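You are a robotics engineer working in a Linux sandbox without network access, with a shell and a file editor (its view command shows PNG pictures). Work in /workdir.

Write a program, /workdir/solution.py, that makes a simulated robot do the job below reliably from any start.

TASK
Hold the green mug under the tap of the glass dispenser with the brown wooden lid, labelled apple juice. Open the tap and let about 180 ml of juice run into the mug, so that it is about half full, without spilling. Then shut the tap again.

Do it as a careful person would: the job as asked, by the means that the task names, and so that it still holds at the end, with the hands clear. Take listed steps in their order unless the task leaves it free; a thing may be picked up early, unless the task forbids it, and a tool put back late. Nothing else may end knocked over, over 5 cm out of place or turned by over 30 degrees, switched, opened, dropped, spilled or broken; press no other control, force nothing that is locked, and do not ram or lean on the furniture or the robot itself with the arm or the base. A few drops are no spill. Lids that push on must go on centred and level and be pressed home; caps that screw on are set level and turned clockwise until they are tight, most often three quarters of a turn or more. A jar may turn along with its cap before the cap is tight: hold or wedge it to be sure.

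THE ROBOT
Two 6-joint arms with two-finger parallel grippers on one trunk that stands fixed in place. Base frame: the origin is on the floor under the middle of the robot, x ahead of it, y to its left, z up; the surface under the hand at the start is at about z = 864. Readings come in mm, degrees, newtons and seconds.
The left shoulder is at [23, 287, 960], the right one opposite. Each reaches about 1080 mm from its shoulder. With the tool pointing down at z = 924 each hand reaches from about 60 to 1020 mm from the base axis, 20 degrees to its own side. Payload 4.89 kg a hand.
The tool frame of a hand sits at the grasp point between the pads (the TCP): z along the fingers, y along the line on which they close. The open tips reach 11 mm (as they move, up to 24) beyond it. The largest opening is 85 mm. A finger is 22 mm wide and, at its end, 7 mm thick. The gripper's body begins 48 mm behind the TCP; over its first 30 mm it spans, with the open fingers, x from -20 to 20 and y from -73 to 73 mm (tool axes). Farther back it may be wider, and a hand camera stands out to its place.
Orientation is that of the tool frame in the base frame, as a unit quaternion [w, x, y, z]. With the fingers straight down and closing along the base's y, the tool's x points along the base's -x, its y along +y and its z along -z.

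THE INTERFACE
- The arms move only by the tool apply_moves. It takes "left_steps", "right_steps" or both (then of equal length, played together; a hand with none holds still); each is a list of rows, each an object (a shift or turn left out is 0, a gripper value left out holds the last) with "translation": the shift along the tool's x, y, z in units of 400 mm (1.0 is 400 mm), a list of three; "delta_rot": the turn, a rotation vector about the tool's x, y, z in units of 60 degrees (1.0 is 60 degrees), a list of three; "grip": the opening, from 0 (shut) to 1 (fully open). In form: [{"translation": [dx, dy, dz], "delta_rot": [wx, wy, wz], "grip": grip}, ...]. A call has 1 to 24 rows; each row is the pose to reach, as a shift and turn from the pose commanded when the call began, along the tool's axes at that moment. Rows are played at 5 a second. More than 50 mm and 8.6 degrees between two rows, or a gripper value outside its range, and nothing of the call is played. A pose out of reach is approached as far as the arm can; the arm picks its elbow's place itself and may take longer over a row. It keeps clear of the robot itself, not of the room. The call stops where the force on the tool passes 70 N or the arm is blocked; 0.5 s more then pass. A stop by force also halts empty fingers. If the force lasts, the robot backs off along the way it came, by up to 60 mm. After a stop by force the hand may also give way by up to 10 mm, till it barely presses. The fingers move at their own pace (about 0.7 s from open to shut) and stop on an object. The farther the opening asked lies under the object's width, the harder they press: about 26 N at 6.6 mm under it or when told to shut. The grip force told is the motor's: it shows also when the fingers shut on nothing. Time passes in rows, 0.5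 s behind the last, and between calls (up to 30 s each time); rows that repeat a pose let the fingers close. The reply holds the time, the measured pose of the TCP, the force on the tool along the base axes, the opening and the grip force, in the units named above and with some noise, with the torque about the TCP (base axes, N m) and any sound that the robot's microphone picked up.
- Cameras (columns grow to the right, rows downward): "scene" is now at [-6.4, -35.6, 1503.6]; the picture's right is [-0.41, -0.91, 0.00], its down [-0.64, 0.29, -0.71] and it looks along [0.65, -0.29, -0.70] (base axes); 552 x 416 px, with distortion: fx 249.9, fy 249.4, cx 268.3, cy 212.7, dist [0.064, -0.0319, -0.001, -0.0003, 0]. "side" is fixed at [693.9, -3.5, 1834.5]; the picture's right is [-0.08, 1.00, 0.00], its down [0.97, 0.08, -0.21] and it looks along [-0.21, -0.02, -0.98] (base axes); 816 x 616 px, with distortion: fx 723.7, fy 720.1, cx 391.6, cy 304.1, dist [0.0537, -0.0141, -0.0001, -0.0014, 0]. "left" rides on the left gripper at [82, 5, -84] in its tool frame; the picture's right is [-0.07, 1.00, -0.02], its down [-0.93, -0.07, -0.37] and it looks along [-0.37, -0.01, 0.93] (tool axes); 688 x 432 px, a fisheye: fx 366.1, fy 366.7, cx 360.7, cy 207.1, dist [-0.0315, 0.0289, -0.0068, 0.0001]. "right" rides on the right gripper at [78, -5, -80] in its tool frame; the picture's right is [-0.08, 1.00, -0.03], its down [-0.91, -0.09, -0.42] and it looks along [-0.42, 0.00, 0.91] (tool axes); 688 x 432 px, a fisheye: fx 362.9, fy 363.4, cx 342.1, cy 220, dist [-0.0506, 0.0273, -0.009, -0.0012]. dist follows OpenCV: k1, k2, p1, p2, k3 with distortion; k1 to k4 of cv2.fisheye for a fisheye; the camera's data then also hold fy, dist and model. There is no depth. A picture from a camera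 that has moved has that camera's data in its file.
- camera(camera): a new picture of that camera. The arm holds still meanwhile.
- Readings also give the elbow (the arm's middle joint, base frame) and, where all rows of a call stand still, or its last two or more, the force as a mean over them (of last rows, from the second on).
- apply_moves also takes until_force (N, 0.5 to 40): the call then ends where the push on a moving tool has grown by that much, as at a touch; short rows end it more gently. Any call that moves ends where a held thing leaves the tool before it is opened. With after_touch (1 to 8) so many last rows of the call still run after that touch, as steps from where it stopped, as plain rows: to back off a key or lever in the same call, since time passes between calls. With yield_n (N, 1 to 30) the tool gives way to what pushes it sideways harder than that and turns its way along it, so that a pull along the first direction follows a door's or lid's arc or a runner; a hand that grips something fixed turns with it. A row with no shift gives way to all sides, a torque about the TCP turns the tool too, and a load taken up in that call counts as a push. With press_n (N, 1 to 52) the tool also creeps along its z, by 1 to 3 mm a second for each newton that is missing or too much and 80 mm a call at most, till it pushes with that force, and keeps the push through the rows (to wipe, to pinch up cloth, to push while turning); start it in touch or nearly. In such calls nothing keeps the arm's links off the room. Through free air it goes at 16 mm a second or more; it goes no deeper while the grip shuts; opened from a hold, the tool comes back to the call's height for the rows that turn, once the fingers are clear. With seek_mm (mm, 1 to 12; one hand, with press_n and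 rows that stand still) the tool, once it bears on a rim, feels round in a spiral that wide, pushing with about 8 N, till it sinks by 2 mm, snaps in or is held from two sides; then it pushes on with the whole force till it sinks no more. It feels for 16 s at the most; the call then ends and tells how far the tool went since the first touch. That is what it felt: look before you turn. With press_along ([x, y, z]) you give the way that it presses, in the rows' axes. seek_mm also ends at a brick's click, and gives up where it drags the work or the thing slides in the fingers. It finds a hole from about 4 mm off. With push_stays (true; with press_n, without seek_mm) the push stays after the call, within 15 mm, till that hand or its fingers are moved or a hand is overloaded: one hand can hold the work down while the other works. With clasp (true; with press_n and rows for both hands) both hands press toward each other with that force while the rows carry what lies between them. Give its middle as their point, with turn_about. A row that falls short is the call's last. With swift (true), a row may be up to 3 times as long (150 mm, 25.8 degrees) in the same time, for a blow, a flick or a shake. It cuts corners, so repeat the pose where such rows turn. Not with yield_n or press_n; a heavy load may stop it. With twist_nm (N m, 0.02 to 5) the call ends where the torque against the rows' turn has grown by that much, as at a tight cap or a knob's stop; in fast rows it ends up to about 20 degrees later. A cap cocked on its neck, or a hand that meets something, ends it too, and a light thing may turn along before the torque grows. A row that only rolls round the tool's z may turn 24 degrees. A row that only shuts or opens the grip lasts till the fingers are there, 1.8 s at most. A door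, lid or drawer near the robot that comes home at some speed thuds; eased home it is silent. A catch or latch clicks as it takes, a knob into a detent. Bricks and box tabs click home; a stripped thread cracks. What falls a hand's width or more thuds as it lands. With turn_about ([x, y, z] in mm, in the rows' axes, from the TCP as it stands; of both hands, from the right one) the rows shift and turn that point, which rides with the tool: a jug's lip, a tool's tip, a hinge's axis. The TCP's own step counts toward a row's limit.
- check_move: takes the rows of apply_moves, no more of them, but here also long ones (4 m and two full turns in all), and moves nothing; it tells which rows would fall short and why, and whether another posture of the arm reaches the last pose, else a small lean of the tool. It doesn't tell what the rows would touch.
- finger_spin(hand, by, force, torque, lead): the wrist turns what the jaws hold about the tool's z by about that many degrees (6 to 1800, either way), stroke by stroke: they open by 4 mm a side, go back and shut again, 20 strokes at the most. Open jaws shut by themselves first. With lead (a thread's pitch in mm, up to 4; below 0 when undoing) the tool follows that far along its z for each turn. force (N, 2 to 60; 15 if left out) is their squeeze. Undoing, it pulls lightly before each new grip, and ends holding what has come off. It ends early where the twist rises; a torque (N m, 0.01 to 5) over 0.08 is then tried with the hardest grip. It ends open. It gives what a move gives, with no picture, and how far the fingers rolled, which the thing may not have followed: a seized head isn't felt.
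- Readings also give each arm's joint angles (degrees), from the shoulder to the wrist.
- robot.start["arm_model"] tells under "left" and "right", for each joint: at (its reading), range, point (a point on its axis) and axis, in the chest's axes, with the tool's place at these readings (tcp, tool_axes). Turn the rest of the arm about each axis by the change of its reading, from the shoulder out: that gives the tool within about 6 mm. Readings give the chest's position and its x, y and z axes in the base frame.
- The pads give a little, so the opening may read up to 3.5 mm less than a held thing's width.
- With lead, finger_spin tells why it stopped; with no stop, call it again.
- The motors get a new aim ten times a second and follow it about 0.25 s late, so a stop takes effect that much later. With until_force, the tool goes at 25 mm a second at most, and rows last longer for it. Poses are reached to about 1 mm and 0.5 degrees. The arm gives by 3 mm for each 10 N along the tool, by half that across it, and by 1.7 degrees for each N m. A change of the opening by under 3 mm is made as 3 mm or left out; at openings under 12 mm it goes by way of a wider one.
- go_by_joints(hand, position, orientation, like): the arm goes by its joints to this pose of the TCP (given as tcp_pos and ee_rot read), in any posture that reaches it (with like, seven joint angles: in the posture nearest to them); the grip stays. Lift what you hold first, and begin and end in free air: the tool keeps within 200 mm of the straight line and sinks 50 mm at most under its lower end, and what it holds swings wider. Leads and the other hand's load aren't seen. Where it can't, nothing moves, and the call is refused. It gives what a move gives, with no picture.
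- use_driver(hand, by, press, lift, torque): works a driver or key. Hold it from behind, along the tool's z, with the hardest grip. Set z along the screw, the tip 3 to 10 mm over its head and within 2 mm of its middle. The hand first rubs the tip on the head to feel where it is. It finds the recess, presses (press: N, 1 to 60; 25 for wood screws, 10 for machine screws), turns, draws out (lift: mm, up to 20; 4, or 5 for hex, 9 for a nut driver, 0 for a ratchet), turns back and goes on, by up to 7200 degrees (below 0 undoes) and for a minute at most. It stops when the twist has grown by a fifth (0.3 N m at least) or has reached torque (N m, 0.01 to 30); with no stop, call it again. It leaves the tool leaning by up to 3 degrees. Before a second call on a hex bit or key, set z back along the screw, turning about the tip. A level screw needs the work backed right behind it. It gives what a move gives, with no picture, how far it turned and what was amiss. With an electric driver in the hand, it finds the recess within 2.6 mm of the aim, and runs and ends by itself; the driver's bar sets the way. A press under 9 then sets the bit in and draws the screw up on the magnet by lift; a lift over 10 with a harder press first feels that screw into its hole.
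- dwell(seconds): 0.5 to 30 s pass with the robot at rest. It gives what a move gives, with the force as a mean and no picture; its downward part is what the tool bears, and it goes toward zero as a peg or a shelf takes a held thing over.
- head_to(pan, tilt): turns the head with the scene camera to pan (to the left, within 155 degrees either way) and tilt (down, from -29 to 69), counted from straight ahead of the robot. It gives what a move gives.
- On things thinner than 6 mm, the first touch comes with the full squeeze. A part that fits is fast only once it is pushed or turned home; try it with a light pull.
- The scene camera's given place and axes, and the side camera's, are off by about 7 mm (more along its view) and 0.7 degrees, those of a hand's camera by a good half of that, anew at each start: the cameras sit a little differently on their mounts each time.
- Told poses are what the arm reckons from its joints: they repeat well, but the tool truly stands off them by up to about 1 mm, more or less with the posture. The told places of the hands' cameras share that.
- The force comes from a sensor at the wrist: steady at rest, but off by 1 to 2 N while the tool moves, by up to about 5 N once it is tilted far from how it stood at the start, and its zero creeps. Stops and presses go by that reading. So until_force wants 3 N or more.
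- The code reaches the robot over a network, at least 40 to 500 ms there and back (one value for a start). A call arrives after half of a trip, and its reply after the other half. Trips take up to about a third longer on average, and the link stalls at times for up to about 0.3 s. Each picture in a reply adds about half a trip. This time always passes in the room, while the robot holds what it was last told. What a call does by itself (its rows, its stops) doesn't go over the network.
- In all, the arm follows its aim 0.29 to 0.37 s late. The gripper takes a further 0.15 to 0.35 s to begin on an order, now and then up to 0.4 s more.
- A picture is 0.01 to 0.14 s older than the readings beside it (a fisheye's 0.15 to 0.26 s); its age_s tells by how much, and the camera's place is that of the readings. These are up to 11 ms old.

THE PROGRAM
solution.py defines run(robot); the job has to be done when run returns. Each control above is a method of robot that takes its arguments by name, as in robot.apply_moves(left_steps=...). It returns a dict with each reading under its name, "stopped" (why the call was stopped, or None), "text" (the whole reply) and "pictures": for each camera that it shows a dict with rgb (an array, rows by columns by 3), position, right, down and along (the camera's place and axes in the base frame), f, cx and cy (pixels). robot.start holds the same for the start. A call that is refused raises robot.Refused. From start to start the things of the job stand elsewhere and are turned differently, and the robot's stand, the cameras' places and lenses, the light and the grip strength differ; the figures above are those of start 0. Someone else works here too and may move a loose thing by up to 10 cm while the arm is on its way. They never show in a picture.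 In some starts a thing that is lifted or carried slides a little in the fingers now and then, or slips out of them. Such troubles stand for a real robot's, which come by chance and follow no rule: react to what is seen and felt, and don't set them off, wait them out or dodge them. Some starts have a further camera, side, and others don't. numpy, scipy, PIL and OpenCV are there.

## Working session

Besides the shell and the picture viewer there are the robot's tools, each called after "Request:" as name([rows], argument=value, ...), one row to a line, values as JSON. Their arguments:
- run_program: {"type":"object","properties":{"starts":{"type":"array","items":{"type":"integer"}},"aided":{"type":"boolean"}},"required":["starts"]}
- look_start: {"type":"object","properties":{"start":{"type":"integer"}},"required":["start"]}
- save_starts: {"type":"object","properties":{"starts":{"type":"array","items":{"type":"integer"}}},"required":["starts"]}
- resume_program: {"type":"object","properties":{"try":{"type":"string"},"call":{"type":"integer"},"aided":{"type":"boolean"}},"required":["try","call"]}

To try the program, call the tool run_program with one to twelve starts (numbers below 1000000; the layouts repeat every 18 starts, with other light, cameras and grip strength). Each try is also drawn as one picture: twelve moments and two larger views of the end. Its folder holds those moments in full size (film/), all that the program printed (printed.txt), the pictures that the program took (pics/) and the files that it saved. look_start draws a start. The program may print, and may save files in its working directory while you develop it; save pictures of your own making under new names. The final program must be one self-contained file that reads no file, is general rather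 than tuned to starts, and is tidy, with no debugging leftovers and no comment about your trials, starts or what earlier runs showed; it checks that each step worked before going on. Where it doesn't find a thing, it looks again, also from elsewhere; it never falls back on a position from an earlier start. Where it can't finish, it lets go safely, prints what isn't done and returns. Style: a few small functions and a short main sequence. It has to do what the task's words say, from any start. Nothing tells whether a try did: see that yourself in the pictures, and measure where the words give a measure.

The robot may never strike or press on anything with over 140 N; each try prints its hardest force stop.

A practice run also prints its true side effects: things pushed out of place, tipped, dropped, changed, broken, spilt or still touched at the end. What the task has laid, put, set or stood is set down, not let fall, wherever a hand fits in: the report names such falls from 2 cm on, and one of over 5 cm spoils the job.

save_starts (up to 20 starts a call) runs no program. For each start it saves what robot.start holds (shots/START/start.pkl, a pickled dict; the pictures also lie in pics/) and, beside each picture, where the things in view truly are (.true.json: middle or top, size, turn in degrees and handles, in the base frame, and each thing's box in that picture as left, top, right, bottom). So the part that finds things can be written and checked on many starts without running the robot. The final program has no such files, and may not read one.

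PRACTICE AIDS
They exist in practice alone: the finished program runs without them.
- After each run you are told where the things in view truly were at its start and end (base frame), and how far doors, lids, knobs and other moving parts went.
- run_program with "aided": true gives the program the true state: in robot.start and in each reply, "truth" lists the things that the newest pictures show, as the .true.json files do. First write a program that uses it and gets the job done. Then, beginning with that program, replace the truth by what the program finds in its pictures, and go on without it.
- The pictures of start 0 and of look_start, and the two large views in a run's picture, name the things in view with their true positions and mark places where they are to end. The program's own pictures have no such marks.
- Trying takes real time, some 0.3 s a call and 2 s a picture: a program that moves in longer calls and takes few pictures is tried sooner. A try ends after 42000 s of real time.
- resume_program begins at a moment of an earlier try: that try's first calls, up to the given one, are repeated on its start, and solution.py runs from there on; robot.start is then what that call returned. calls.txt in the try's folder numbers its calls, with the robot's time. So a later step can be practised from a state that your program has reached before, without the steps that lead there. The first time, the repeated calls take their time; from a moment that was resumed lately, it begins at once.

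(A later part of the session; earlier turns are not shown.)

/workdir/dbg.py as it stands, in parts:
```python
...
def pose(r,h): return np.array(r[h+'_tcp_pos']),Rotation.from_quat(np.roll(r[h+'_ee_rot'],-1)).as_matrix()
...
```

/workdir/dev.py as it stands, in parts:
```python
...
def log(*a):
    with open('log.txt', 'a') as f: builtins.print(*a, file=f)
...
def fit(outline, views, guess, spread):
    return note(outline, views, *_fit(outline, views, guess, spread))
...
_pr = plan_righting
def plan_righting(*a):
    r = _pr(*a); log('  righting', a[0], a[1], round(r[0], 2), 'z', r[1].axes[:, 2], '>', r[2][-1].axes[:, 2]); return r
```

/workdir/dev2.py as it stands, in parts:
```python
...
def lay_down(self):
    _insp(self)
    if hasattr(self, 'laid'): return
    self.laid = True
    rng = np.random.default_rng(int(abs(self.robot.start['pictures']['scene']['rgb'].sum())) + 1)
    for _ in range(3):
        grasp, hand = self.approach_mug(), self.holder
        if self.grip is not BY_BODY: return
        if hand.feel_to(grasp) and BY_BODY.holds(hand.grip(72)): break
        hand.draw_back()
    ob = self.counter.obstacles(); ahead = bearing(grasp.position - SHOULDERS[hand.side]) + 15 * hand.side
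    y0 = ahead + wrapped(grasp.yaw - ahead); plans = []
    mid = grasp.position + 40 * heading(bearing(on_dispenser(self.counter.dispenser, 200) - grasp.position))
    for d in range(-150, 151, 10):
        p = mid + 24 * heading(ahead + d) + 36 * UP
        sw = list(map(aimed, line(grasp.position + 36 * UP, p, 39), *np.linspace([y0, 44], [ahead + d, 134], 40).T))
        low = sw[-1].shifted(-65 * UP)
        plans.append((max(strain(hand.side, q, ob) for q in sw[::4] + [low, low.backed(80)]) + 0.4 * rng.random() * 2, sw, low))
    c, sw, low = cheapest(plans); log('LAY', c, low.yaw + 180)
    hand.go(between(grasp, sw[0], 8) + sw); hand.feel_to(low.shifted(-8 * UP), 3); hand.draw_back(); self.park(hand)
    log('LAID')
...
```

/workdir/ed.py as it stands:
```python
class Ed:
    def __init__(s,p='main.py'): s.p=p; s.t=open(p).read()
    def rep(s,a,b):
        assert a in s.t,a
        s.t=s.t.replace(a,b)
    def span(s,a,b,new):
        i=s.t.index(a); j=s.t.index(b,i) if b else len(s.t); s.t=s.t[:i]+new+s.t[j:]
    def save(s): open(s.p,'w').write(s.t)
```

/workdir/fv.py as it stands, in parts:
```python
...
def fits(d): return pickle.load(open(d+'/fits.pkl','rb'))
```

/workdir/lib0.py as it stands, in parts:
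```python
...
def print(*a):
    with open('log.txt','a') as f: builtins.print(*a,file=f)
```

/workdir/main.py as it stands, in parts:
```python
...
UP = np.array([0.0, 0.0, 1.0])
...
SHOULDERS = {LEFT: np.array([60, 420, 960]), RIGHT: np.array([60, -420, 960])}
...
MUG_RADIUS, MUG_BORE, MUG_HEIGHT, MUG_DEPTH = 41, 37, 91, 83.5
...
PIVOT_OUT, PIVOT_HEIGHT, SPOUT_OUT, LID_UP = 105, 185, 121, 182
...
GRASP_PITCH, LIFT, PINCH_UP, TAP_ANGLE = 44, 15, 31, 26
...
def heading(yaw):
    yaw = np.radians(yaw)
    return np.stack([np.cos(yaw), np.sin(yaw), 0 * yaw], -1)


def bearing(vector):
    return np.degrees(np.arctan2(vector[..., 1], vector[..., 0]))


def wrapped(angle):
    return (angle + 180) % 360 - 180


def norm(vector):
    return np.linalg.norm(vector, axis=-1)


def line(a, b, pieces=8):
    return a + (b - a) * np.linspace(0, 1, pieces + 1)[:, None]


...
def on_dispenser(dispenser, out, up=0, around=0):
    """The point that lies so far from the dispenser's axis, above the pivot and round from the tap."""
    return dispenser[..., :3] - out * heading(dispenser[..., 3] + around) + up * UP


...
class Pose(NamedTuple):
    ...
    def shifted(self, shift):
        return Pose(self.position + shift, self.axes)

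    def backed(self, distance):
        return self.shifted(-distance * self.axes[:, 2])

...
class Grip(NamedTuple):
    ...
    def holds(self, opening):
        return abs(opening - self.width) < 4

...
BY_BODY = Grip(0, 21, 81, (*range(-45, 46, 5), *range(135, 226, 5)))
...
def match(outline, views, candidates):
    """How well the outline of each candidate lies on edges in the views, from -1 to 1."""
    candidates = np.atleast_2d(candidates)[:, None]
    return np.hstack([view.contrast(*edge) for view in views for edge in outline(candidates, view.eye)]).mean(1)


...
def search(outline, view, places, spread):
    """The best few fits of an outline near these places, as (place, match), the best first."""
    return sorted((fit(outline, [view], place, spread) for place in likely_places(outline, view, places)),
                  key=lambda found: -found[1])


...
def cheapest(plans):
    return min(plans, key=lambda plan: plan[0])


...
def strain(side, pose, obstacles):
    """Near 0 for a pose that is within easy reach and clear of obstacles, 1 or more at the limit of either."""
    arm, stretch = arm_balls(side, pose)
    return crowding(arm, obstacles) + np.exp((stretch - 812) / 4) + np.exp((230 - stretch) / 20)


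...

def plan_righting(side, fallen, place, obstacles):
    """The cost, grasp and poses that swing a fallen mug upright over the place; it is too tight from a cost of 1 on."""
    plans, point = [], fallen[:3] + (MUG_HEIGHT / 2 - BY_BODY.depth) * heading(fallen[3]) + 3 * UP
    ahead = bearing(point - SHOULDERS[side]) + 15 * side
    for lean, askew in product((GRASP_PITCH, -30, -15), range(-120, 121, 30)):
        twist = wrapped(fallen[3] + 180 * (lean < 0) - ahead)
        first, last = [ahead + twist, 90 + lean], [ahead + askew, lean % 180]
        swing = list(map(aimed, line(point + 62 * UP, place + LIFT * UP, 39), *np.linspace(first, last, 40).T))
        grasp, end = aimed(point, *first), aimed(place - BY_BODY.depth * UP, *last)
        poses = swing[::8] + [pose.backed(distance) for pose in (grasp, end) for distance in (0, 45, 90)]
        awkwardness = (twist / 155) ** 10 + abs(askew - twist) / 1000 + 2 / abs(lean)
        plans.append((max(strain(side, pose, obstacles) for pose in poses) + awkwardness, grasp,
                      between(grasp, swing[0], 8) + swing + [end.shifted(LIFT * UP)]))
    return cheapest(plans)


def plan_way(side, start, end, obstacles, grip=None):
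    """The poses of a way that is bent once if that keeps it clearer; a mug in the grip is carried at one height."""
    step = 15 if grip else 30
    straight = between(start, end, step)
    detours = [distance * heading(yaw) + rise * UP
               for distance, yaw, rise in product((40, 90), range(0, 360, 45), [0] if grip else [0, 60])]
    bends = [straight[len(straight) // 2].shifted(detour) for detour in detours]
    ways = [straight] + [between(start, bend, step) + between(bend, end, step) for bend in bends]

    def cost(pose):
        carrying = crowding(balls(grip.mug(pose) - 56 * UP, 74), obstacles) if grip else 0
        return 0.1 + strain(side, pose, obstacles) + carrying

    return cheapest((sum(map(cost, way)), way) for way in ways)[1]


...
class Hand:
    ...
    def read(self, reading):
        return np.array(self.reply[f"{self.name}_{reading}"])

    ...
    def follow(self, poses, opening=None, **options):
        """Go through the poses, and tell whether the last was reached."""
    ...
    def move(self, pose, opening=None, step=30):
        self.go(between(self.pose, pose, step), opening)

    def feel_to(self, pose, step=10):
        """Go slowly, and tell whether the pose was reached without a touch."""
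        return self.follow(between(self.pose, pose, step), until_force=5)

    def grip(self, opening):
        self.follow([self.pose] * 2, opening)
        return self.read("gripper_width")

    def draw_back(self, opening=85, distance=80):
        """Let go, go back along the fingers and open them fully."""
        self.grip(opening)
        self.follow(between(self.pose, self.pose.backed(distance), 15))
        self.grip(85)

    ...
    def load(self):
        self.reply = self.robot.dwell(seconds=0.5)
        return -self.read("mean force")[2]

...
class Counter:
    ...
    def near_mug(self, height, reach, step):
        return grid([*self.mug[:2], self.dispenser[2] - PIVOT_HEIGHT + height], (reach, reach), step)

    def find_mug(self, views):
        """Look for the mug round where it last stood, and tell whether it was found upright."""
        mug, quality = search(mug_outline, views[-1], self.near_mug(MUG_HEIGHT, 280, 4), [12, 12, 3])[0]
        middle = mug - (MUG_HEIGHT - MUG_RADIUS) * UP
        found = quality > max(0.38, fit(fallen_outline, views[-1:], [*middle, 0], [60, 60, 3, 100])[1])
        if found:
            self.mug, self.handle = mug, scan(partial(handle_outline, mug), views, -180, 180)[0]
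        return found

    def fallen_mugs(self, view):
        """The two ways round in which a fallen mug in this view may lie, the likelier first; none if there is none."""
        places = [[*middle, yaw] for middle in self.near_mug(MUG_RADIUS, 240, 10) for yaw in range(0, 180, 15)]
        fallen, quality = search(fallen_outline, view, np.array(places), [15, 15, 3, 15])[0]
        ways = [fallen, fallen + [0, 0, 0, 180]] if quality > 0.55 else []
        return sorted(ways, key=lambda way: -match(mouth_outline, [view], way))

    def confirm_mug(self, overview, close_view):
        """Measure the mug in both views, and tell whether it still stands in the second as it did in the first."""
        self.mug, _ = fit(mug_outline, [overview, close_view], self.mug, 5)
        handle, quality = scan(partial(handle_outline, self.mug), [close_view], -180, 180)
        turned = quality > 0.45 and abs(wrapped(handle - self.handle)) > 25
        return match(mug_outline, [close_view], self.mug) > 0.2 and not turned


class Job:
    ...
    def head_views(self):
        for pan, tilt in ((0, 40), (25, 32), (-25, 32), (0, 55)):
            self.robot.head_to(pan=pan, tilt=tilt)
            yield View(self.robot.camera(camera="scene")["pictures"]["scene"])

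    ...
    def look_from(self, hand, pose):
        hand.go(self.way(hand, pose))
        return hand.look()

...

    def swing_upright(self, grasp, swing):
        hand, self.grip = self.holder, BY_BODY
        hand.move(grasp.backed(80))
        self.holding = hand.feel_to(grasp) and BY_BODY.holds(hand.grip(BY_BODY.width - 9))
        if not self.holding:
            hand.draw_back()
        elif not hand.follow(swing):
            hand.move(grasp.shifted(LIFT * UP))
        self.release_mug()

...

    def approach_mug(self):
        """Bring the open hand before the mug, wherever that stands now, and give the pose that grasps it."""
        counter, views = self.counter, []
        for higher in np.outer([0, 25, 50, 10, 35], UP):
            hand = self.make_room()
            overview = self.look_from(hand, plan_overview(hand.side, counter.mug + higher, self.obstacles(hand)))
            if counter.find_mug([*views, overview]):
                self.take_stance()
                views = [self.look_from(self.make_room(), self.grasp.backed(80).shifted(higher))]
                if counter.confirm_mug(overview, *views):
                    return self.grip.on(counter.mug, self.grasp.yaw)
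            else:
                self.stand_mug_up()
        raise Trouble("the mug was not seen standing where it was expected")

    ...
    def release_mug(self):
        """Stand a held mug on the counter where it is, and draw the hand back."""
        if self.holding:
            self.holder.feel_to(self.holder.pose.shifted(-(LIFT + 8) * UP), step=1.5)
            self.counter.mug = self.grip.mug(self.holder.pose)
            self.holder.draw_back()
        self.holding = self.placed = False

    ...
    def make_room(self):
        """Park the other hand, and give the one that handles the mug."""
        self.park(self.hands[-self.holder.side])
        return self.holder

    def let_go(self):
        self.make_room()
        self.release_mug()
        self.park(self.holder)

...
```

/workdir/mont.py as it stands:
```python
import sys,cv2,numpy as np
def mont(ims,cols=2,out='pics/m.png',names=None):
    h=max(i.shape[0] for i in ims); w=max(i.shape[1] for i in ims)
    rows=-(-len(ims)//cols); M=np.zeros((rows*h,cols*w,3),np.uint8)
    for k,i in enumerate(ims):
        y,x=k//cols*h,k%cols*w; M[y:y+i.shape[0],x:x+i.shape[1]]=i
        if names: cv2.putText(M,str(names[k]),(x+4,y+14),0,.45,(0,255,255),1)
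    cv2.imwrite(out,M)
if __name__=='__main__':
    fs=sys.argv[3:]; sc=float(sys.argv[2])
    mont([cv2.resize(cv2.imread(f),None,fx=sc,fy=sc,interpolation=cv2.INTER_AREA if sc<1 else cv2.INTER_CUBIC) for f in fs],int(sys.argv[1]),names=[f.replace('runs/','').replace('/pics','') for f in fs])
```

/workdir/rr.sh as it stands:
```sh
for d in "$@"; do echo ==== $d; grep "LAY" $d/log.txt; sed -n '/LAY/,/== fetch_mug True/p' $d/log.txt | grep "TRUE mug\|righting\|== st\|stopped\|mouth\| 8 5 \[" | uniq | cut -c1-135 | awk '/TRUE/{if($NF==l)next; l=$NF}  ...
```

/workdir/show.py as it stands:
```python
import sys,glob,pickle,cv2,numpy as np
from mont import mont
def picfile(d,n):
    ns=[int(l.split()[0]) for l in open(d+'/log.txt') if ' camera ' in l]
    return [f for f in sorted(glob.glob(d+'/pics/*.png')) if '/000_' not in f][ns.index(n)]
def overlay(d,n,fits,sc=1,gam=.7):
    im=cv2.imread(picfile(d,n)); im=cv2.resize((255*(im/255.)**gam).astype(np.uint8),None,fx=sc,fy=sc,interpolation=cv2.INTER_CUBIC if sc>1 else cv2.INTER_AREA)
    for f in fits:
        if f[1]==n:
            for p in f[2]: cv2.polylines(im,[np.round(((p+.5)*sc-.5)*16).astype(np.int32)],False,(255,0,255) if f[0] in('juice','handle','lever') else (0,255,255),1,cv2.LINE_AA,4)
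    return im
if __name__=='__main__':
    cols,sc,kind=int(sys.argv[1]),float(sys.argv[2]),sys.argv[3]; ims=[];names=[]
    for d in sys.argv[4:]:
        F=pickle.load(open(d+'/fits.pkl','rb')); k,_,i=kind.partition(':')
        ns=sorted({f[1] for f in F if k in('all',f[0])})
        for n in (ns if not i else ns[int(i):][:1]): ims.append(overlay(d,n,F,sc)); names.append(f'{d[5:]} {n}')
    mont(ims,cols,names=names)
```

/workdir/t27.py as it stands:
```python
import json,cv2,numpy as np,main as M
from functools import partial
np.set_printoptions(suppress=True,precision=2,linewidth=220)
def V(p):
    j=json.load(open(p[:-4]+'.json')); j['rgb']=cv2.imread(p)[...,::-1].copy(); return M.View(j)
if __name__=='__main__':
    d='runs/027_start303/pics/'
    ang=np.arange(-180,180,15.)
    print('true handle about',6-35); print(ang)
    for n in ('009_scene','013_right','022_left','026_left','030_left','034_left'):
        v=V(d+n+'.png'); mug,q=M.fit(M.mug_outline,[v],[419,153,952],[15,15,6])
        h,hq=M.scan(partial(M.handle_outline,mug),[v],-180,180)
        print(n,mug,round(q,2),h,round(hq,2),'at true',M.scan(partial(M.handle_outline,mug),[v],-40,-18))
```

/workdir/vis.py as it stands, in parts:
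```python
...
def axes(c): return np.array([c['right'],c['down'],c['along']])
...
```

```bash
cd /workdir && python3 - <<'E'
from ed import Ed
e=Ed()
e.span('def plan_righting','def plan_way','''def plan_righting(side, fallen, place, obstacles):
    """The cost and the poses of a swing that stands a fallen mug up at the place; a cost of 1 is too tight."""
    plans, point = [], fallen[:3] + (MUG_HEIGHT / 2 - BY_BODY.depth) * heading(fallen[3]) + 3 * UP
    bow = line(point, place - BY_BODY.depth * UP, 39) + np.outer(24 * np.sin(np.linspace(0, np.pi, 40)), UP)
    ahead = bearing(point - SHOULDERS[side]) + 15 * side
    for lean, askew in product((GRASP_PITCH, -30, -15), range(-120, 121, 30)):
        twist = wrapped(fallen[3] + 180 * (lean < 0) - ahead)
        swing = list(map(aimed, bow, ahead + np.linspace(twist, askew, 40), np.linspace(90 + lean, lean % 180, 40)))
        poses = swing[::8] + [swing[end].backed(distance) for end, distance in product((0, -1), (0, 45, 90))]
        awkwardness = (twist / 155) ** 10 + abs(askew - twist) / 1000 + 2 / abs(lean)
        plans.append((max(strain(side, pose, obstacles) for pose in poses) + awkwardness, swing))
    return cheapest(plans)


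''')
e.span('    def fallen_mugs','    def confirm_mug','''    def fallen_mugs(self, view):
        """The two ways round in which the mug may lie, if this view shows it on its side."""
        places = [[*middle, yaw] for middle in self.near_mug(MUG_RADIUS, 240, 10) for yaw in range(0, 180, 15)]
        fallen, quality = search(fallen_outline, view, np.array(places), [15, 15, 3, 15])[0]
        return [fallen, fallen + [0, 0, 0, 180]] if quality > 0.55 else []

''')
e.span('    def swing_upright','    def approach_mug','''    def swing_upright(self, swing):
        hand, grasp, self.grip = self.holder, swing[0], BY_BODY
        hand.move(grasp.backed(80))
        hand.feel_to(grasp)
        self.holding = norm(hand.pose.position - grasp.position) < 7 and self.grip.holds(hand.grip(self.grip.width - 9))
        if not self.holding:
            hand.draw_back()
        elif not hand.follow([pose.shifted(LIFT * UP) for pose in swing]) and self.grip.holds(hand.read("gripper_width")):
            hand.move(grasp.shifted(LIFT * UP))
        self.release_mug()

    def stand_mug_up(self):
        """If the mug is seen lying on its side, take it at its mouth and stand it up."""
        self.let_go()
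        counter, obstacles = self.counter, self.counter.obstacles()
        for fallen in counter.fallen_mugs(next(self.head_views())):
            inward = heading(bearing(on_dispenser(counter.dispenser, 2 * SPOUT_OUT) - fallen[:3]))
            counter.mug = place = fallen[:3] + 30 * inward + (MUG_HEIGHT - MUG_RADIUS) * UP
            cost, swing, side = cheapest((*plan_righting(side, fallen, place, obstacles), side) for side in SHOULDERS)
            if cost < 1:
                self.holder = self.hands[side]
                view = self.look_from(self.make_room(), swing[0].backed(130))
                fallen, _ = fit(fallen_outline, [view], fallen, [25, 25, 3, 10])
                fallen, quality = fit(mouth_outline, [view], fallen, [6, 6, 2, 1])
                if quality > 0.32:
                    return self.swing_upright(plan_righting(side, fallen, place, obstacles)[1])

''')
e.save()
d=Ed('dev.py'); d.rep("r[1].axes[:, 2], '>', r[2][-1]","r[1][0].axes[:, 2], '>', r[1][-1]"); d.save()
E
cat > t42.py <<'E'
from t27 import *
import pickle,glob,os,re
from show import picfile
from multiprocessing import Pool
def one(d):
    if not os.path.exists(d+'/fits.pkl'): return []
    F=pickle.load(open(d+'/fits.pkl','rb')); out=[]
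    for blk in re.split(r'\n(?=\d+ camera)',open(d+'/log.txt').read()):
        head=blk.split('\n')[0]
        if 'camera' not in head: continue
        t=re.search(r'TRUE mug .* (\d+)\n',blk); ms=[int(i) for i in re.findall(r'fit(\d+) mug \[[^\]]*\] [\d.]+ \n',blk)]
        if not t or not ms: continue
        f=max((F[i] for i in ms),key=lambda f:f[4]); v=V(picfile(d,f[1])); v.eye=f[5]
        if 'scene' in head: continue
        q=M.match(M.mug_outline,[v],f[3])[0]
        fl,fq=M.fit(M.fallen_outline,[v],[*(f[3]-50*M.UP),0],[60,60,3,100])
        out.append((int(t[1]),q-fq,q,fq,d,f[1],np.degrees(np.arcsin((v.eye-f[3])[2]/M.norm(v.eye-f[3])))))
    return out
R=sum(Pool().map(one,sorted(glob.glob('runs/02[2-9]_*')+glob.glob('runs/03[1-4]_*'))),[])
up=sorted(r[1:] for r in R if r[0]<20); dn=sorted(r[1:] for r in R if r[0]>60)
print(len(up),len(dn))
for r in up[:14]+[None]+dn[-4:]: print(r and (np.array(r[:3]),*r[3:5],round(r[5])))
E
time python3 t42.py
```

```text
107 10
(array([0.09, 0.55, 0.46]), 'runs/025_start235', 18, 67)
(array([0.11, 0.57, 0.46]), 'runs/034_start2', 18, 66)
(array([0.11, 0.45, 0.34]), 'runs/023_start203', 50, 68)
(array([0.11, 0.6 , 0.49]), 'runs/026_start243', 24, 53)
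(array([0.13, 0.52, 0.39]), 'runs/023_start203', 18, 67)
(array([0.13, 0.46, 0.33]), 'runs/023_start203', 37, 68)
(array([0.13, 0.56, 0.43]), 'runs/029_start274', 24, 63)
(array([0.13, 0.64, 0.51]), 'runs/025_start243', 54, 50)
(array([0.15, 0.52, 0.37]), 'runs/024_start203', 18, 67)
(array([0.15, 0.64, 0.49]), 'runs/025_start243', 36, 50)
(array([0.15, 0.66, 0.51]), 'runs/025_start243', 72, 50)
(array([0.15, 0.6 , 0.45]), 'runs/029_start281', 18, 51)
(array([0.15, 0.85, 0.69]), 'runs/023_start214', 24, 41)
(array([0.16, 0.53, 0.37]), 'runs/034_start9', 18, 68)
None
(array([-0.23,  0.46,  0.69]), 'runs/033_start13', 33, 61)
(array([-0.21,  0.48,  0.68]), 'runs/034_start13', 33, 64)
(array([-0.19,  0.47,  0.66]), 'runs/033_start13', 48, 67)
(array([-0.14,  0.46,  0.6 ]), 'runs/033_start13', 63, 67)
real	0m13.827s
user	0m25.169s
sys	0m0.368s
```

```bash
cd /workdir && python3 - <<'E'
from ed import Ed
e=Ed()
e.span('    def swing_upright','    def stand_mug_up','''    def swing_upright(self, swing):
        hand, self.grip = self.holder, BY_BODY
        grasp, lifted = swing[0], [pose.shifted(LIFT * UP) for pose in swing]
        hand.move(grasp.backed(80))
        hand.feel_to(grasp)
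        self.holding = norm(hand.pose.position - grasp.position) < 7 and BY_BODY.holds(hand.grip(BY_BODY.width - 9))
        if not self.holding:
            hand.draw_back()
        elif not hand.follow(lifted) and BY_BODY.holds(hand.read("gripper_width")):
            hand.move(lifted[0])
        self.release_mug()

''')
e.rep('''        middle = mug - (MUG_HEIGHT - MUG_RADIUS) * UP
        found = quality > max(0.38, fit(fallen_outline, views[-1:], [*middle, 0], [60, 60, 3, 100])[1])
''','''        _, fallen_match = fit(fallen_outline, views[-1:], [*(mug - TO_FALLEN), 0], [60, 60, 3, 100])
        found = quality > max(0.38, fallen_match - 0.04)
'''.replace('TO_FALLEN','(MUG_HEIGHT - MUG_RADIUS) * UP').replace('''        _, fallen_match = fit(fallen_outline, views[-1:], [*(mug - (MUG_HEIGHT - MUG_RADIUS) * UP), 0], [60, 60, 3, 100])
''','''        fallen = [*(mug - (MUG_HEIGHT - MUG_RADIUS) * UP), 0]
        _, fallen_match = fit(fallen_outline, views[-1:], fallen, [60, 60, 3, 100])
'''))
e.save()
E
awk 'length>120' main.py; wc -l main.py; sed -i "s/.sum())) + 1)/.sum())) + 2)/" dev2.py; cat main.py dev.py dev2.py > solution.py
```

```text
841 main.py
```

Request:
run_program(starts=[7,8,411,5,14,1], aided=true)

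```text
start 7: the program ran to its end; ended at 219 s after 101 calls; force stops 0; side effects: none; picture: runs/035_start7/film.png
truly, at the start (base frame, mm): mug middle [392.0, -83.0, 905.0], turned -112.0 degrees; filter upper tank middle [590.0, 297.0, 1189.0], turned -119.0 degrees; juice dispenser tap middle [595.0, 91.0, 1066.0], turned to 0.0 degrees (shut 0.0, open 60.0); water filter tap middle [494.0, 350.0, 1066.0], turned to 0.0 degrees (shut 0.0, open 60.0); juice dispenser lid middle [671.0, 19.0, 1231.0], turned -133.0 degrees; water filter middle [566.0, 310.0, 998.0], turned -119.0 degrees; juice dispenser middle [652.0, 37.0, 1038.0], turned -133.0 degrees; granola dispenser crank middle [698.0, -313.0, 1052.0], turned to 0.0 degrees (shut 0.0, open 360.0); juice glass middle [352.0, 172.0, 909.0], turned 127.0 degrees; mini cherry jam middle [432.0, -246.0, 885.0], turned -15.0 degrees; juice glass middle [371.0, 69.0, 909.0], turned -177.0 degrees; mini apricot jam middle [492.0, -285.0, 885.0], turned -50.0 degrees; mini cherry jam middle [404.0, -288.0, 885.0], turned -16.0 degrees; granola dispenser lid middle [773.0, -305.0, 1360.0], turned -83.0 degrees; mini apricot jam middle [464.0, -327.0, 885.0], turned -32.0 degrees; mini honey middle [550.0, -323.0, 885.0], turned -46.0 degrees
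truly, at the end (base frame, mm): mug middle [567.0, 80.0, 905.0], turned -84.0 degrees; filter upper tank middle [590.0, 297.0, 1189.0], turned -119.0 degrees; water filter tap middle [494.0, 350.0, 1066.0], turned to 0.0 degrees (shut 0.0, open 60.0); water filter middle [566.0, 310.0, 998.0], turned -119.0 degrees; granola dispenser lid middle [773.0, -305.0, 1360.0], turned -83.0 degrees; juice dispenser tap middle [596.0, 89.0, 1066.0], turned to 0.1 degrees (shut 0.0, open 60.0); granola dispenser crank middle [698.0, -313.0, 1052.0], turned to 0.0 degrees (shut 0.0, open 360.0); water jug middle [355.0, 467.0, 944.0], turned -133.0 degrees; juice dispenser lid middle [673.0, 15.0, 1231.0], turned -132.0 degrees; mini cherry jam middle [404.0, -288.0, 885.0], turned -16.0 degrees; mini apricot jam middle [464.0, -327.0, 885.0], turned -32.0 degrees; mini cherry jam middle [432.0, -246.0, 885.0], turned -15.0 degrees; juice glass middle [352.0, 172.0, 909.0], turned 127.0 degrees
truly, parts that move: juice dispenser tap turns from 0 (shut) to 60 (open) degrees: 0 at the start, 0 to 25.8 on the way, 0.1 at the end; water filter tap turns from 0 (shut) to 60 (open) degrees: 0 at the start, 0 to 0 on the way, 0 at the end; granola dispenser crank turns from 0 (shut) to 360 (open) degrees: 0 at the start, 0 to 0 on the way, 0 at the end; maple syrup pump slides from 0 (shut) to 13 (open) mm: -0 at the start, -0 to -0 on the way, -0 at the end; buffet top drawer slides from 0 (shut) to 380 (open) mm: 0 at the start, 0 to 0 on the way, 0 at the end
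Done: about 173 ml are in the mug, the tap is shut.

start 8: the program ran to its end; ended at 151 s after 86 calls; force stops 0; side effects: none; picture: runs/035_start8/film.png
truly, at the start (base frame, mm): mug middle [375.0, -75.0, 913.0], turned 147.0 degrees; water filter tap middle [520.0, 292.0, 1074.0], turned to 0.0 degrees (shut 0.0, open 60.0); filter upper tank middle [627.0, 264.0, 1197.0], turned -104.0 degrees; juice dispenser tap middle [569.0, 15.0, 1074.0], turned to 0.0 degrees (shut 0.0, open 60.0); juice dispenser lid middle [671.0, -10.0, 1239.0], turned -104.0 degrees; water filter middle [600.0, 271.0, 1006.0], turned -104.0 degrees; juice glass middle [360.0, 154.0, 917.0], turned 131.0 degrees; juice glass middle [362.0, 47.0, 917.0], turned -145.0 degrees; granola dispenser lid middle [714.0, -354.0, 1368.0], turned -90.0 degrees; juice dispenser middle [645.0, -3.0, 1046.0], turned -104.0 degrees; granola dispenser crank middle [638.0, -354.0, 1060.0], turned to 0.0 degrees (shut 0.0, open 360.0); mini cherry jam middle [355.0, -267.0, 892.0], turned -72.0 degrees; mini cherry jam middle [406.0, -267.0, 892.0], turned -71.0 degrees
truly, at the end (base frame, mm): mug middle [549.0, 18.0, 913.0], turned 48.0 degrees; water filter tap middle [520.0, 292.0, 1074.0], turned to 0.0 degrees (shut 0.0, open 60.0); filter upper tank middle [627.0, 264.0, 1197.0], turned -104.0 degrees; granola dispenser lid middle [714.0, -354.0, 1368.0], turned -90.0 degrees; granola dispenser crank middle [638.0, -354.0, 1060.0], turned to 0.0 degrees (shut 0.0, open 360.0); water filter middle [600.0, 271.0, 1006.0], turned -104.0 degrees; water jug middle [344.0, 471.0, 952.0], turned -146.0 degrees; mini apricot jam middle [356.0, -339.0, 892.0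], turned -88.0 degrees; mini apricot jam middle [406.0, -339.0, 892.0], turned -106.0 degrees; mini cherry jam middle [355.0, -267.0, 892.0], turned -72.0 degrees; mini cherry jam middle [406.0, -267.0, 892.0], turned -71.0 degrees; juice dispenser tap middle [569.0, 14.0, 1074.0], turned to -0.0 degrees (shut 0.0, open 60.0); juice dispenser lid middle [671.0, -9.0, 1239.0], turned -103.0 degrees; mini honey middle [356.0, -408.0, 892.0], turned -64.0 degrees; mini honey middle [408.0, -408.0, 892.0], turned -102.0 degrees; corn flakes dispenser lid middle [712.0, -604.0, 1368.0], turned -90.0 degrees
truly, parts that move: water filter tap turns from 0 (shut) to 60 (open) degrees: 0 at the start, 0 to 0 on the way, 0 at the end; juice dispenser tap turns from 0 (shut) to 60 (open) degrees: 0 at the start, 0 to 25.8 on the way, -0 at the end; granola dispenser crank turns from 0 (shut) to 360 (open) degrees: 0 at the start, 0 to 0 on the way, 0 at the end; maple syrup pump slides from 0 (shut) to 13 (open) mm: -0 at the start, -0 to -0 on the way, -0 at the end; buffet top drawer slides from 0 (shut) to 380 (open) mm: 46.6 at the start, 46.6 to 46.6 on the way, 46.6 at the end
Done: about 169 ml are in the mug, the tap is shut.

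start 411: the program ran to its end; ended at 170 s after 74 calls; force stops 0; side effects: none; picture: runs/035_start411/film.png
truly, at the start (base frame, mm): mug middle [432.0, 150.0, 907.0], turned 6.0 degrees; juice dispenser lid middle [650.0, 304.0, 1233.0], turned -28.0 degrees; water filter tap middle [510.0, 570.0, 1069.0], turned to 0.0 degrees (shut 0.0, open 60.0); filter upper tank middle [617.0, 595.0, 1192.0], turned -77.0 degrees; juice dispenser middle [638.0, 280.0, 1041.0], turned -28.0 degrees; mini apricot jam middle [390.0, -63.0, 887.0], turned -67.0 degrees; mini cherry jam middle [363.0, 4.0, 887.0], turned -51.0 degrees; mini apricot jam middle [437.0, -45.0, 887.0], turned -85.0 degrees; granola dispenser crank middle [658.0, -76.0, 1055.0], turned to 0.0 degrees (shut 0.0, open 360.0); mini cherry jam middle [410.0, 22.0, 887.0], turned -50.0 degrees; juice dispenser tap middle [601.0, 211.0, 1069.0], turned to 0.0 degrees (shut 0.0, open 60.0); mini honey middle [414.0, -127.0, 887.0], turned -43.0 degrees; water filter middle [590.0, 589.0, 1001.0], turned -77.0 degrees; mini honey middle [463.0, -109.0, 887.0], turned -81.0 degrees; jam tray middle [437.0, -82.0, 871.0], turned -68.0 degrees; mini plum jam middle [443.0, -192.0, 887.0], turned -67.0 degrees
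truly, at the end (base frame, mm): mug middle [499.0, 200.0, 907.0], turned -45.0 degrees; juice dispenser tap middle [601.0, 211.0, 1069.0], turned to 0.0 degrees (shut 0.0, open 60.0); juice dispenser middle [638.0, 280.0, 1041.0], turned -28.0 degrees; mini cherry jam middle [410.0, 22.0, 887.0], turned -50.0 degrees; juice dispenser lid middle [650.0, 304.0, 1233.0], turned -28.0 degrees; mini cherry jam middle [363.0, 4.0, 887.0], turned -51.0 degrees; juice glass middle [403.0, 369.0, 911.0], turned 150.0 degrees; mini apricot jam middle [437.0, -45.0, 887.0], turned -85.0 degrees; maple syrup pump middle [774.0, 118.0, 1038.0], slid to -0.0 (shut 0.0, open 13.0); granola dispenser crank middle [658.0, -76.0, 1055.0], turned to 0.0 degrees (shut 0.0, open 360.0); mini apricot jam middle [390.0, -63.0, 887.0], turned -67.0 degrees; jam tray middle [437.0, -82.0, 871.0], turned -68.0 degrees; mini honey middle [463.0, -109.0, 887.0], turned -81.0 degrees; maple syrup crock middle [789.0, 112.0, 932.0], turned -112.0 degrees; mini honey middle [414.0, -127.0, 887.0], turned -43.0 degrees; juice glass middle [398.0, 480.0, 911.0], turned -168.0 degrees
truly, parts that move: water filter tap turns from 0 (shut) to 60 (open) degrees: 0 at the start, 0 to 0 on the way, 0 at the end; granola dispenser crank turns from 0 (shut) to 360 (open) degrees: 0 at the start, 0 to 0 on the way, 0 at the end; juice dispenser tap turns from 0 (shut) to 60 (open) degrees: 0 at the start, 0 to 0 on the way, 0 at the end; corn flakes dispenser crank turns from 0 (shut) to 360 (open) degrees: 0 at the start, 0 to 0 on the way, 0 at the end; maple syrup pump slides from 0 (shut) to 13 (open) mm: -0 at the start, -0 to -0 on the way, -0 at the end; buffet top drawer slides from 0 (shut) to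 380 (open) mm: 0 at the start, 0 to 0 on the way, 0 at the end
Setback: the right arm did not get through (None).
Setback: the upright mug and the juice dispenser were not both found.
Setback: the upright mug and the juice dispenser were not both found.
Not done: no juice is in the mug.

start 5: the program ran to its end; ended at 263 s after 138 calls; force stops 0; side effects: mug tipped; picture: runs/035_start5/film.png
truly, at the start (base frame, mm): mug middle [386.0, -12.0, 912.0], turned 18.0 degrees; granola dispenser crank middle [560.0, -362.0, 1060.0], turned to 0.0 degrees (shut 0.0, open 360.0); granola dispenser lid middle [636.0, -366.0, 1368.0], turned -93.0 degrees; maple syrup pump middle [650.0, -180.0, 1043.0], slid to -0.0 (shut 0.0, open 13.0); juice dispenser lid middle [613.0, -27.0, 1238.0], turned -132.0 degrees; filter upper tank middle [562.0, 306.0, 1197.0], turned -141.0 degrees; juice dispenser tap middle [535.0, 43.0, 1073.0], turned to 0.0 degrees (shut 0.0, open 60.0); juice dispenser middle [593.0, -9.0, 1045.0], turned -132.0 degrees; mini cherry jam middle [463.0, -260.0, 892.0], turned -115.0 degrees; mini cherry jam middle [426.0, -225.0, 892.0], turned -115.0 degrees; maple syrup crock middle [667.0, -178.0, 937.0], turned -86.0 degrees; water filter tap middle [493.0, 392.0, 1073.0], turned to 0.0 degrees (shut 0.0, open 60.0); mini apricot jam middle [413.0, -313.0, 892.0], turned -150.0 degrees; water filter middle [545.0, 328.0, 1005.0], turned -141.0 degrees; mini apricot jam middle [377.0, -278.0, 892.0], turned -132.0 degrees; juice glass middle [373.0, 120.0, 916.0], turned -153.0 degrees
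truly, at the end (base frame, mm): mug middle [396.0, 11.0, 896.0], turned -179.0 degrees; filter upper tank middle [562.0, 306.0, 1197.0], turned -141.0 degrees; granola dispenser lid middle [636.0, -366.0, 1368.0], turned -93.0 degrees; water filter tap middle [493.0, 392.0, 1073.0], turned to 0.0 degrees (shut 0.0, open 60.0); granola dispenser crank middle [560.0, -362.0, 1060.0], turned to 0.0 degrees (shut 0.0, open 360.0); water filter middle [545.0, 328.0, 1005.0], turned -141.0 degrees; corn flakes dispenser lid middle [622.0, -615.0, 1368.0], turned -93.0 degrees; juice dispenser lid middle [613.0, -27.0, 1238.0], turned -132.0 degrees; juice dispenser tap middle [535.0, 43.0, 1073.0], turned to 0.0 degrees (shut 0.0, open 60.0); maple syrup pump middle [650.0, -180.0, 1043.0], slid to -0.0 (shut 0.0, open 13.0); water jug middle [352.0, 466.0, 951.0], turned -143.0 degrees; corn flakes dispenser crank middle [547.0, -611.0, 1060.0], turned to 0.0 degrees (shut 0.0, open 360.0); juice glass middle [383.0, 223.0, 916.0], turned -154.0 degrees; mini apricot jam middle [413.0, -313.0, 892.0], turned -150.0 degrees; mini apricot jam middle [377.0, -278.0, 892.0], turned -132.0 degrees; mini honey middle [367.0, -364.0, 892.0], turned -145.0 degrees
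truly, parts that move: granola dispenser crank turns from 0 (shut) to 360 (open) degrees: 0 at the start, 0 to 0 on the way, 0 at the end; maple syrup pump slides from 0 (shut) to 13 (open) mm: -0 at the start, -0 to -0 on the way, -0 at the end; juice dispenser tap turns from 0 (shut) to 60 (open) degrees: 0 at the start, 0 to 0 on the way, 0 at the end; water filter tap turns from 0 (shut) to 60 (open) degrees: 0 at the start, 0 to 0 on the way, 0 at the end; corn flakes dispenser crank turns from 0 (shut) to 360 (open) degrees: 0 at the start, 0 to 0 on the way, 0 at the end; buffet top drawer slides from 0 (shut) to 380 (open) mm: 0 at the start, 0 to 0 on the way, 0 at the end
Setback: the mug was not seen standing where it was expected.
Setback: the mug was not seen standing where it was expected.
Setback: the mug was not seen standing where it was expected.
Not done: no juice is in the mug.

start 14: the program ran to its end; ended at 216 s after 100 calls; force stops 0; side effects: none; picture: runs/035_start14/film.png
truly, at the start (base frame, mm): mug middle [449.0, 20.0, 911.0], turned -52.0 degrees; water filter tap middle [633.0, 322.0, 1073.0], turned to 0.0 degrees (shut 0.0, open 60.0); filter upper tank middle [742.0, 327.0, 1196.0], turned -87.0 degrees; juice dispenser lid middle [686.0, 45.0, 1237.0], turned -43.0 degrees; juice dispenser middle [667.0, 25.0, 1045.0], turned -43.0 degrees; water filter middle [715.0, 326.0, 1005.0], turned -87.0 degrees; juice glass middle [412.0, 238.0, 915.0], turned -157.0 degrees; juice dispenser tap middle [614.0, -32.0, 1073.0], turned to 0.0 degrees (shut 0.0, open 60.0); juice glass middle [396.0, 329.0, 915.0], turned -133.0 degrees; water jug middle [422.0, 545.0, 950.0], turned -129.0 degrees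; granola dispenser crank middle [658.0, -338.0, 1059.0], turned to 0.0 degrees (shut 0.0, open 360.0)
truly, at the end (base frame, mm): mug middle [603.0, -73.0, 911.0], turned -53.0 degrees; water filter tap middle [633.0, 322.0, 1073.0], turned to 0.0 degrees (shut 0.0, open 60.0); granola dispenser lid middle [734.0, -340.0, 1367.0], turned -92.0 degrees; granola dispenser crank middle [658.0, -338.0, 1059.0], turned to 0.0 degrees (shut 0.0, open 360.0); filter upper tank middle [742.0, 327.0, 1196.0], turned -87.0 degrees; juice glass middle [396.0, 329.0, 915.0], turned -133.0 degrees; juice dispenser lid middle [687.0, 45.0, 1237.0], turned -44.0 degrees; juice glass middle [412.0, 238.0, 915.0], turned -157.0 degrees; mini honey middle [421.0, -356.0, 892.0], turned -99.0 degrees; mini apricot jam middle [461.0, -300.0, 892.0], turned -123.0 degrees; mini plum jam middle [384.0, -416.0, 892.0], turned -123.0 degrees; mini honey middle [464.0, -386.0, 892.0], turned -137.0 degrees; corn flakes dispenser lid middle [727.0, -590.0, 1367.0], turned -92.0 degrees; mini apricot jam middle [502.0, -328.0, 892.0], turned -141.0 degrees; juice dispenser tap middle [615.0, -31.0, 1073.0], turned to 0.2 degrees (shut 0.0, open 60.0); mini plum jam middle [426.0, -445.0, 892.0], turned -110.0 degrees
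truly, parts that move: water filter tap turns from 0 (shut) to 60 (open) degrees: 0 at the start, 0 to 0 on the way, 0 at the end; juice dispenser tap turns from 0 (shut) to 60 (open) degrees: 0 at the start, 0 to 25.8 on the way, 0.2 at the end; granola dispenser crank turns from 0 (shut) to 360 (open) degrees: 0 at the start, 0 to 0 on the way, 0 at the end; maple syrup pump slides from 0 (shut) to 13 (open) mm: -0 at the start, -0 to -0 on the way, -0 at the end; buffet top drawer slides from 0 (shut) to 380 (open) mm: 29.7 at the start, 29.7 to 29.7 on the way, 29.7 at the end
Done: about 166 ml are in the mug, the tap is shut.

start 1: the program ran to its end; ended at 221 s after 107 calls; force stops 0; side effects: none; picture: runs/035_start1/film.png
truly, at the start (base frame, mm): mug middle [546.0, -29.0, 897.0], turned 12.0 degrees; filter upper tank middle [700.0, 198.0, 1182.0], turned -148.0 degrees; juice dispenser tap middle [640.0, -49.0, 1059.0], turned to 0.0 degrees (shut 0.0, open 60.0); water filter tap middle [641.0, 291.0, 1059.0], turned to 0.0 degrees (shut 0.0, open 60.0); juice glass middle [474.0, 155.0, 901.0], turned 148.0 degrees; juice dispenser lid middle [745.0, -61.0, 1223.0], turned -97.0 degrees; juice glass middle [461.0, 250.0, 901.0], turned 178.0 degrees; water filter middle [685.0, 222.0, 991.0], turned -148.0 degrees
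truly, at the end (base frame, mm): mug middle [615.0, -45.0, 897.0], turned 74.0 degrees; water filter tap middle [641.0, 291.0, 1059.0], turned to 0.0 degrees (shut 0.0, open 60.0); filter upper tank middle [700.0, 198.0, 1182.0], turned -148.0 degrees; granola dispenser lid middle [766.0, -420.0, 1353.0], turned -94.0 degrees; granola dispenser crank middle [691.0, -414.0, 1045.0], turned to 0.0 degrees (shut 0.0, open 360.0); water jug middle [503.0, 418.0, 937.0], turned -144.0 degrees; juice glass middle [461.0, 250.0, 901.0], turned 178.0 degrees
truly, parts that move: juice dispenser tap turns from 0 (shut) to 60 (open) degrees: 0 at the start, 0 to 24.8 on the way, 0 at the end; water filter tap turns from 0 (shut) to 60 (open) degrees: 0 at the start, 0 to 0 on the way, 0 at the end; granola dispenser crank turns from 0 (shut) to 360 (open) degrees: 0 at the start, 0 to 0 on the way, 0 at the end; maple syrup pump slides from 0 (shut) to 13 (open) mm: -0 at the start, -0 to -0 on the way, -0 at the end; buffet top drawer slides from 0 (shut) to 380 (open) mm: 0 at the start, 0 to 0 on the way, 0 at the end
Done: about 167 ml are in the mug, the tap is shut.
```

```bash
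cd /workdir && for s in 7 8 14 1; do echo $s $(grep -c "== stand_mug_up" runs/035_start$s/log.txt); done; bash rr.sh runs/035_start5 | head -14; sed -n '/LAID/,$p' runs/035_start411/log.txt | grep -v "dwell\|finger\|TRUE tap" | cut -c1-150 | head -70; cat ls 2>/dev/null; sed -n '48,54p' runs/035_start411/calls.txt | cut -c1-400
```

```text
7 1
8 0
14 1
1 1
==== runs/035_start5
LAY 0.24601224795053747 287.5218425148344
26 56.6 R 24 5 [403.9, -3.9, 938.0] F [-3.0, -1.1, -3.3] w 80.2 79.2 stopped in row 14 (right hand): the force on the tool changed by a
   TRUE mug [409.1   7.2 941. ] 146.0 89
  righting 1 [413.4  11.8 901.9  89.2] 6.09 z [-0.  -0.3 -1. ] > [ 0.   1.  -0.3]
  righting -1 [413.4  11.8 901.9  89.2] 6.1 z [-0.  -0.3 -1. ] > [-0.1  1.  -0.3]
  righting 1 [413.4  11.8 901.9 269.2] 1.21 z [ 0.   0.7 -0.7] > [ 0.1  0.7 -0.7]
  righting -1 [413.4  11.8 901.9 269.2] 1.27 z [ 0.   0.7 -0.7] > [-0.1  0.7 -0.7]
== stand_mug_up None amount 0 flow - placed False
  righting 1 [412.6  11.6 902.8  89.7] 6.89 z [-0.  -0.3 -1. ] > [ 0.   1.  -0.3]
  righting -1 [412.6  11.6 902.8  89.7] 6.92 z [-0.  -0.3 -1. ] > [-0.1  1.  -0.3]
  righting 1 [412.6  11.6 902.8 269.7] 1.18 z [ 0.   0.7 -0.7] > [ 0.1  0.7 -0.7]
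  righting -1 [412.6  11.6 902.8 269.7] 1.23 z [ 0.   0.7 -0.7] > [-0.1  0.7 -0.7]
== stand_mug_up None amount 0 flow - placed False
LAID
37 85.6 L 8  [434.2, 191.0, 1162.6] F [0.0, 0.4, -0.2] w 85.3 0.1  
39 camera left
   TRUE mug [477.7 225.4 936. ] 75.0 89
  fit25 fallen [478.6 230.9 897.4  16.9] 0.56 
40 90.0 L 8  [380.0, 319.5, 1320.1] F [0.3, 0.8, -0.4] w 85.3 0.0  
42 camera scene
   TRUE mug [477.7 225.4 936. ] 75.0 89
  fit26 fallen [487.3 238.4 900.1  19.9] 0.58 
  fit27 fallen [484.9 245.1 900.2 179.9] 0.52 
  fit28 fallen [501.7 221.3 902.2  75. ] 0.34 
  fit29 fallen [390.7 -20.5 906.  112.2] 0.32 
  righting 1 [487.3 238.4 900.1  19.9] 44701.74 z [-0.2 -0.1 -1. ] > [ 0.6  0.8 -0.3]
  righting -1 [487.3 238.4 900.1  19.9] 44709.7 z [-0.2 -0.1 -1. ] > [ 0.9 -0.3 -0.3]
  righting 1 [487.3 238.4 900.1 199.9] 0.31 z [ 0.5  0.2 -0.9] > [ 0.6  0.7 -0.5]
  righting -1 [487.3 238.4 900.1 199.9] 0.29 z [ 0.5  0.2 -0.9] > [ 0.8 -0.3 -0.5]
43 97.0 R 21  [404.5, 208.0, 1015.3] F [0.6, 0.4, 0.1] w 85.3 0.1  
45 camera right
   TRUE mug [477.7 225.4 936. ] 75.0 89
  fit31 fallen [480.4 230.7 897.1 197.4] 0.51 
  fit32 mouth [482.2 231.2 896.  198. ] 0.54 
  righting -1 [482.2 231.2 896.  198. ] 0.27 z [ 0.5  0.2 -0.9] > [ 0.8 -0.3 -0.5]
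46 99.7 R 2  [420.6, 211.1, 968.8] F [1.1, 0.6, 0.2] w 85.3 0.1  
47 103.6 R 8 5 [458.4, 223.6, 899.3] F [0.4, 1.0, -0.3] w 85.3 0.1  
48 105.0 R 2  [458.2, 223.5, 899.5] F [0.0, 0.4, -0.7] w 80.8 54.4  
49 110.5 R 24  [480.8, 215.4, 955.1] F [1.3, 0.3, -2.3] w 80.8 54.8  
50 114.3 R 16  [495.6, 210.7, 945.7] F [1.3, 0.3, -2.3] w 80.8 54.4  
51 117.6 R 16 5 [494.6, 210.9, 930.3] F [1.3, -0.1, -0.3] w 80.8 54.9 stopped in row 14 (right hand): the force on the tool changed by as much as was 
52 118.8 R 2  [494.6, 210.9, 930.4] F [1.0, 0.0, 0.2] w 85.3 0.1  
53 120.7 R 6  [431.4, 233.7, 973.3] F [2.0, -0.4, -0.7] w 85.3 0.0  
54 121.7 R 2  [431.1, 233.5, 972.7] F [1.6, -1.0, -0.7] w 85.3 0.1  
== stand_mug_up None amount 0 flow - placed False
55 123.8 R 15  [495.3, 167.0, 1055.7] F [1.6, -0.1, -0.6] w 85.3 0.1  
56 124.8 R 20  [495.4, 165.0, 1056.7] F [0.9, 0.4, -0.6] w 85.3 0.1  
58 camera scene
   TRUE mug [492.6 212.  952. ] -80.0 0
  fit33 mug [492.3 217.1 963.6] 0.51 
  fit34 handle [-75.5] 0.77 
  fit35 stand [ 211.7  266.3 1036.    19.2] 0.26 
60 camera scene
   TRUE mug [492.6 212.  952. ] -80.0 0
  fit36 mug [488.2 216.5 962.5] 0.49 
  fit37 handle [-72.5] 0.76 
  fit38 stand [ 207.6  231.5 1059.9    7.8] 0.29 
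62 camera scene
   TRUE mug [492.6 212.  952. ] -80.0 0
  fit39 mug [497.4 219.4 954.5] 0.44 
  fit40 handle [-41.5] 0.17 
  fit41 stand [ 527.   415.2 1036.7   47. ] 0.05 
64 camera scene
   TRUE mug [492.6 212.  952. ] -80.0 0
  fit42 mug [498.1 218.1 962. ] 0.55 
  fit43 handle [-76.] 0.76 
  fit44 stand [1075.4 -153.5 1039.7   15.8] 0.18 
65 147.4 R 20  [495.4, 165.1, 1056.7] F [0.9, 0.3, -0.6] w 85.3 0.0  
67 camera scene
   TRUE mug [492.6 212.  952. ] -80.0 0
  fit45 mug [498.9 219.6 956.9] 0.50 
  fit46 handle [-77.] 0.71 
  fit47 stand [ 205.   259.1 1032.2   20.5] 0.27 
69 camera scene
   TRUE mug [492.6 212.  952. ] -80.0 0
  fit48 mug [488.3 216.8 962.2] 0.48 
  fit49 handle [-71.5] 0.74 
  fit50 stand [ 208.2  237.7 1048.4   10. ] 0.29 
71 camera scene
   TRUE mug [492.6 212.  952. ] -80.0 0
  fit51 mug [498.2 220.8 952.1] 0.45 
  fit52 handle [-74.5] 0.83 
  fit53 stand [ 497.4 -214.9 1038.8    4.6] 0.34 
48 105.0 s apply_moves
49 110.5 s apply_moves
50 114.3 s apply_moves
51 117.6 s apply_moves
52 118.8 s apply_moves
53 120.7 s apply_moves
54 121.7 s apply_moves
```

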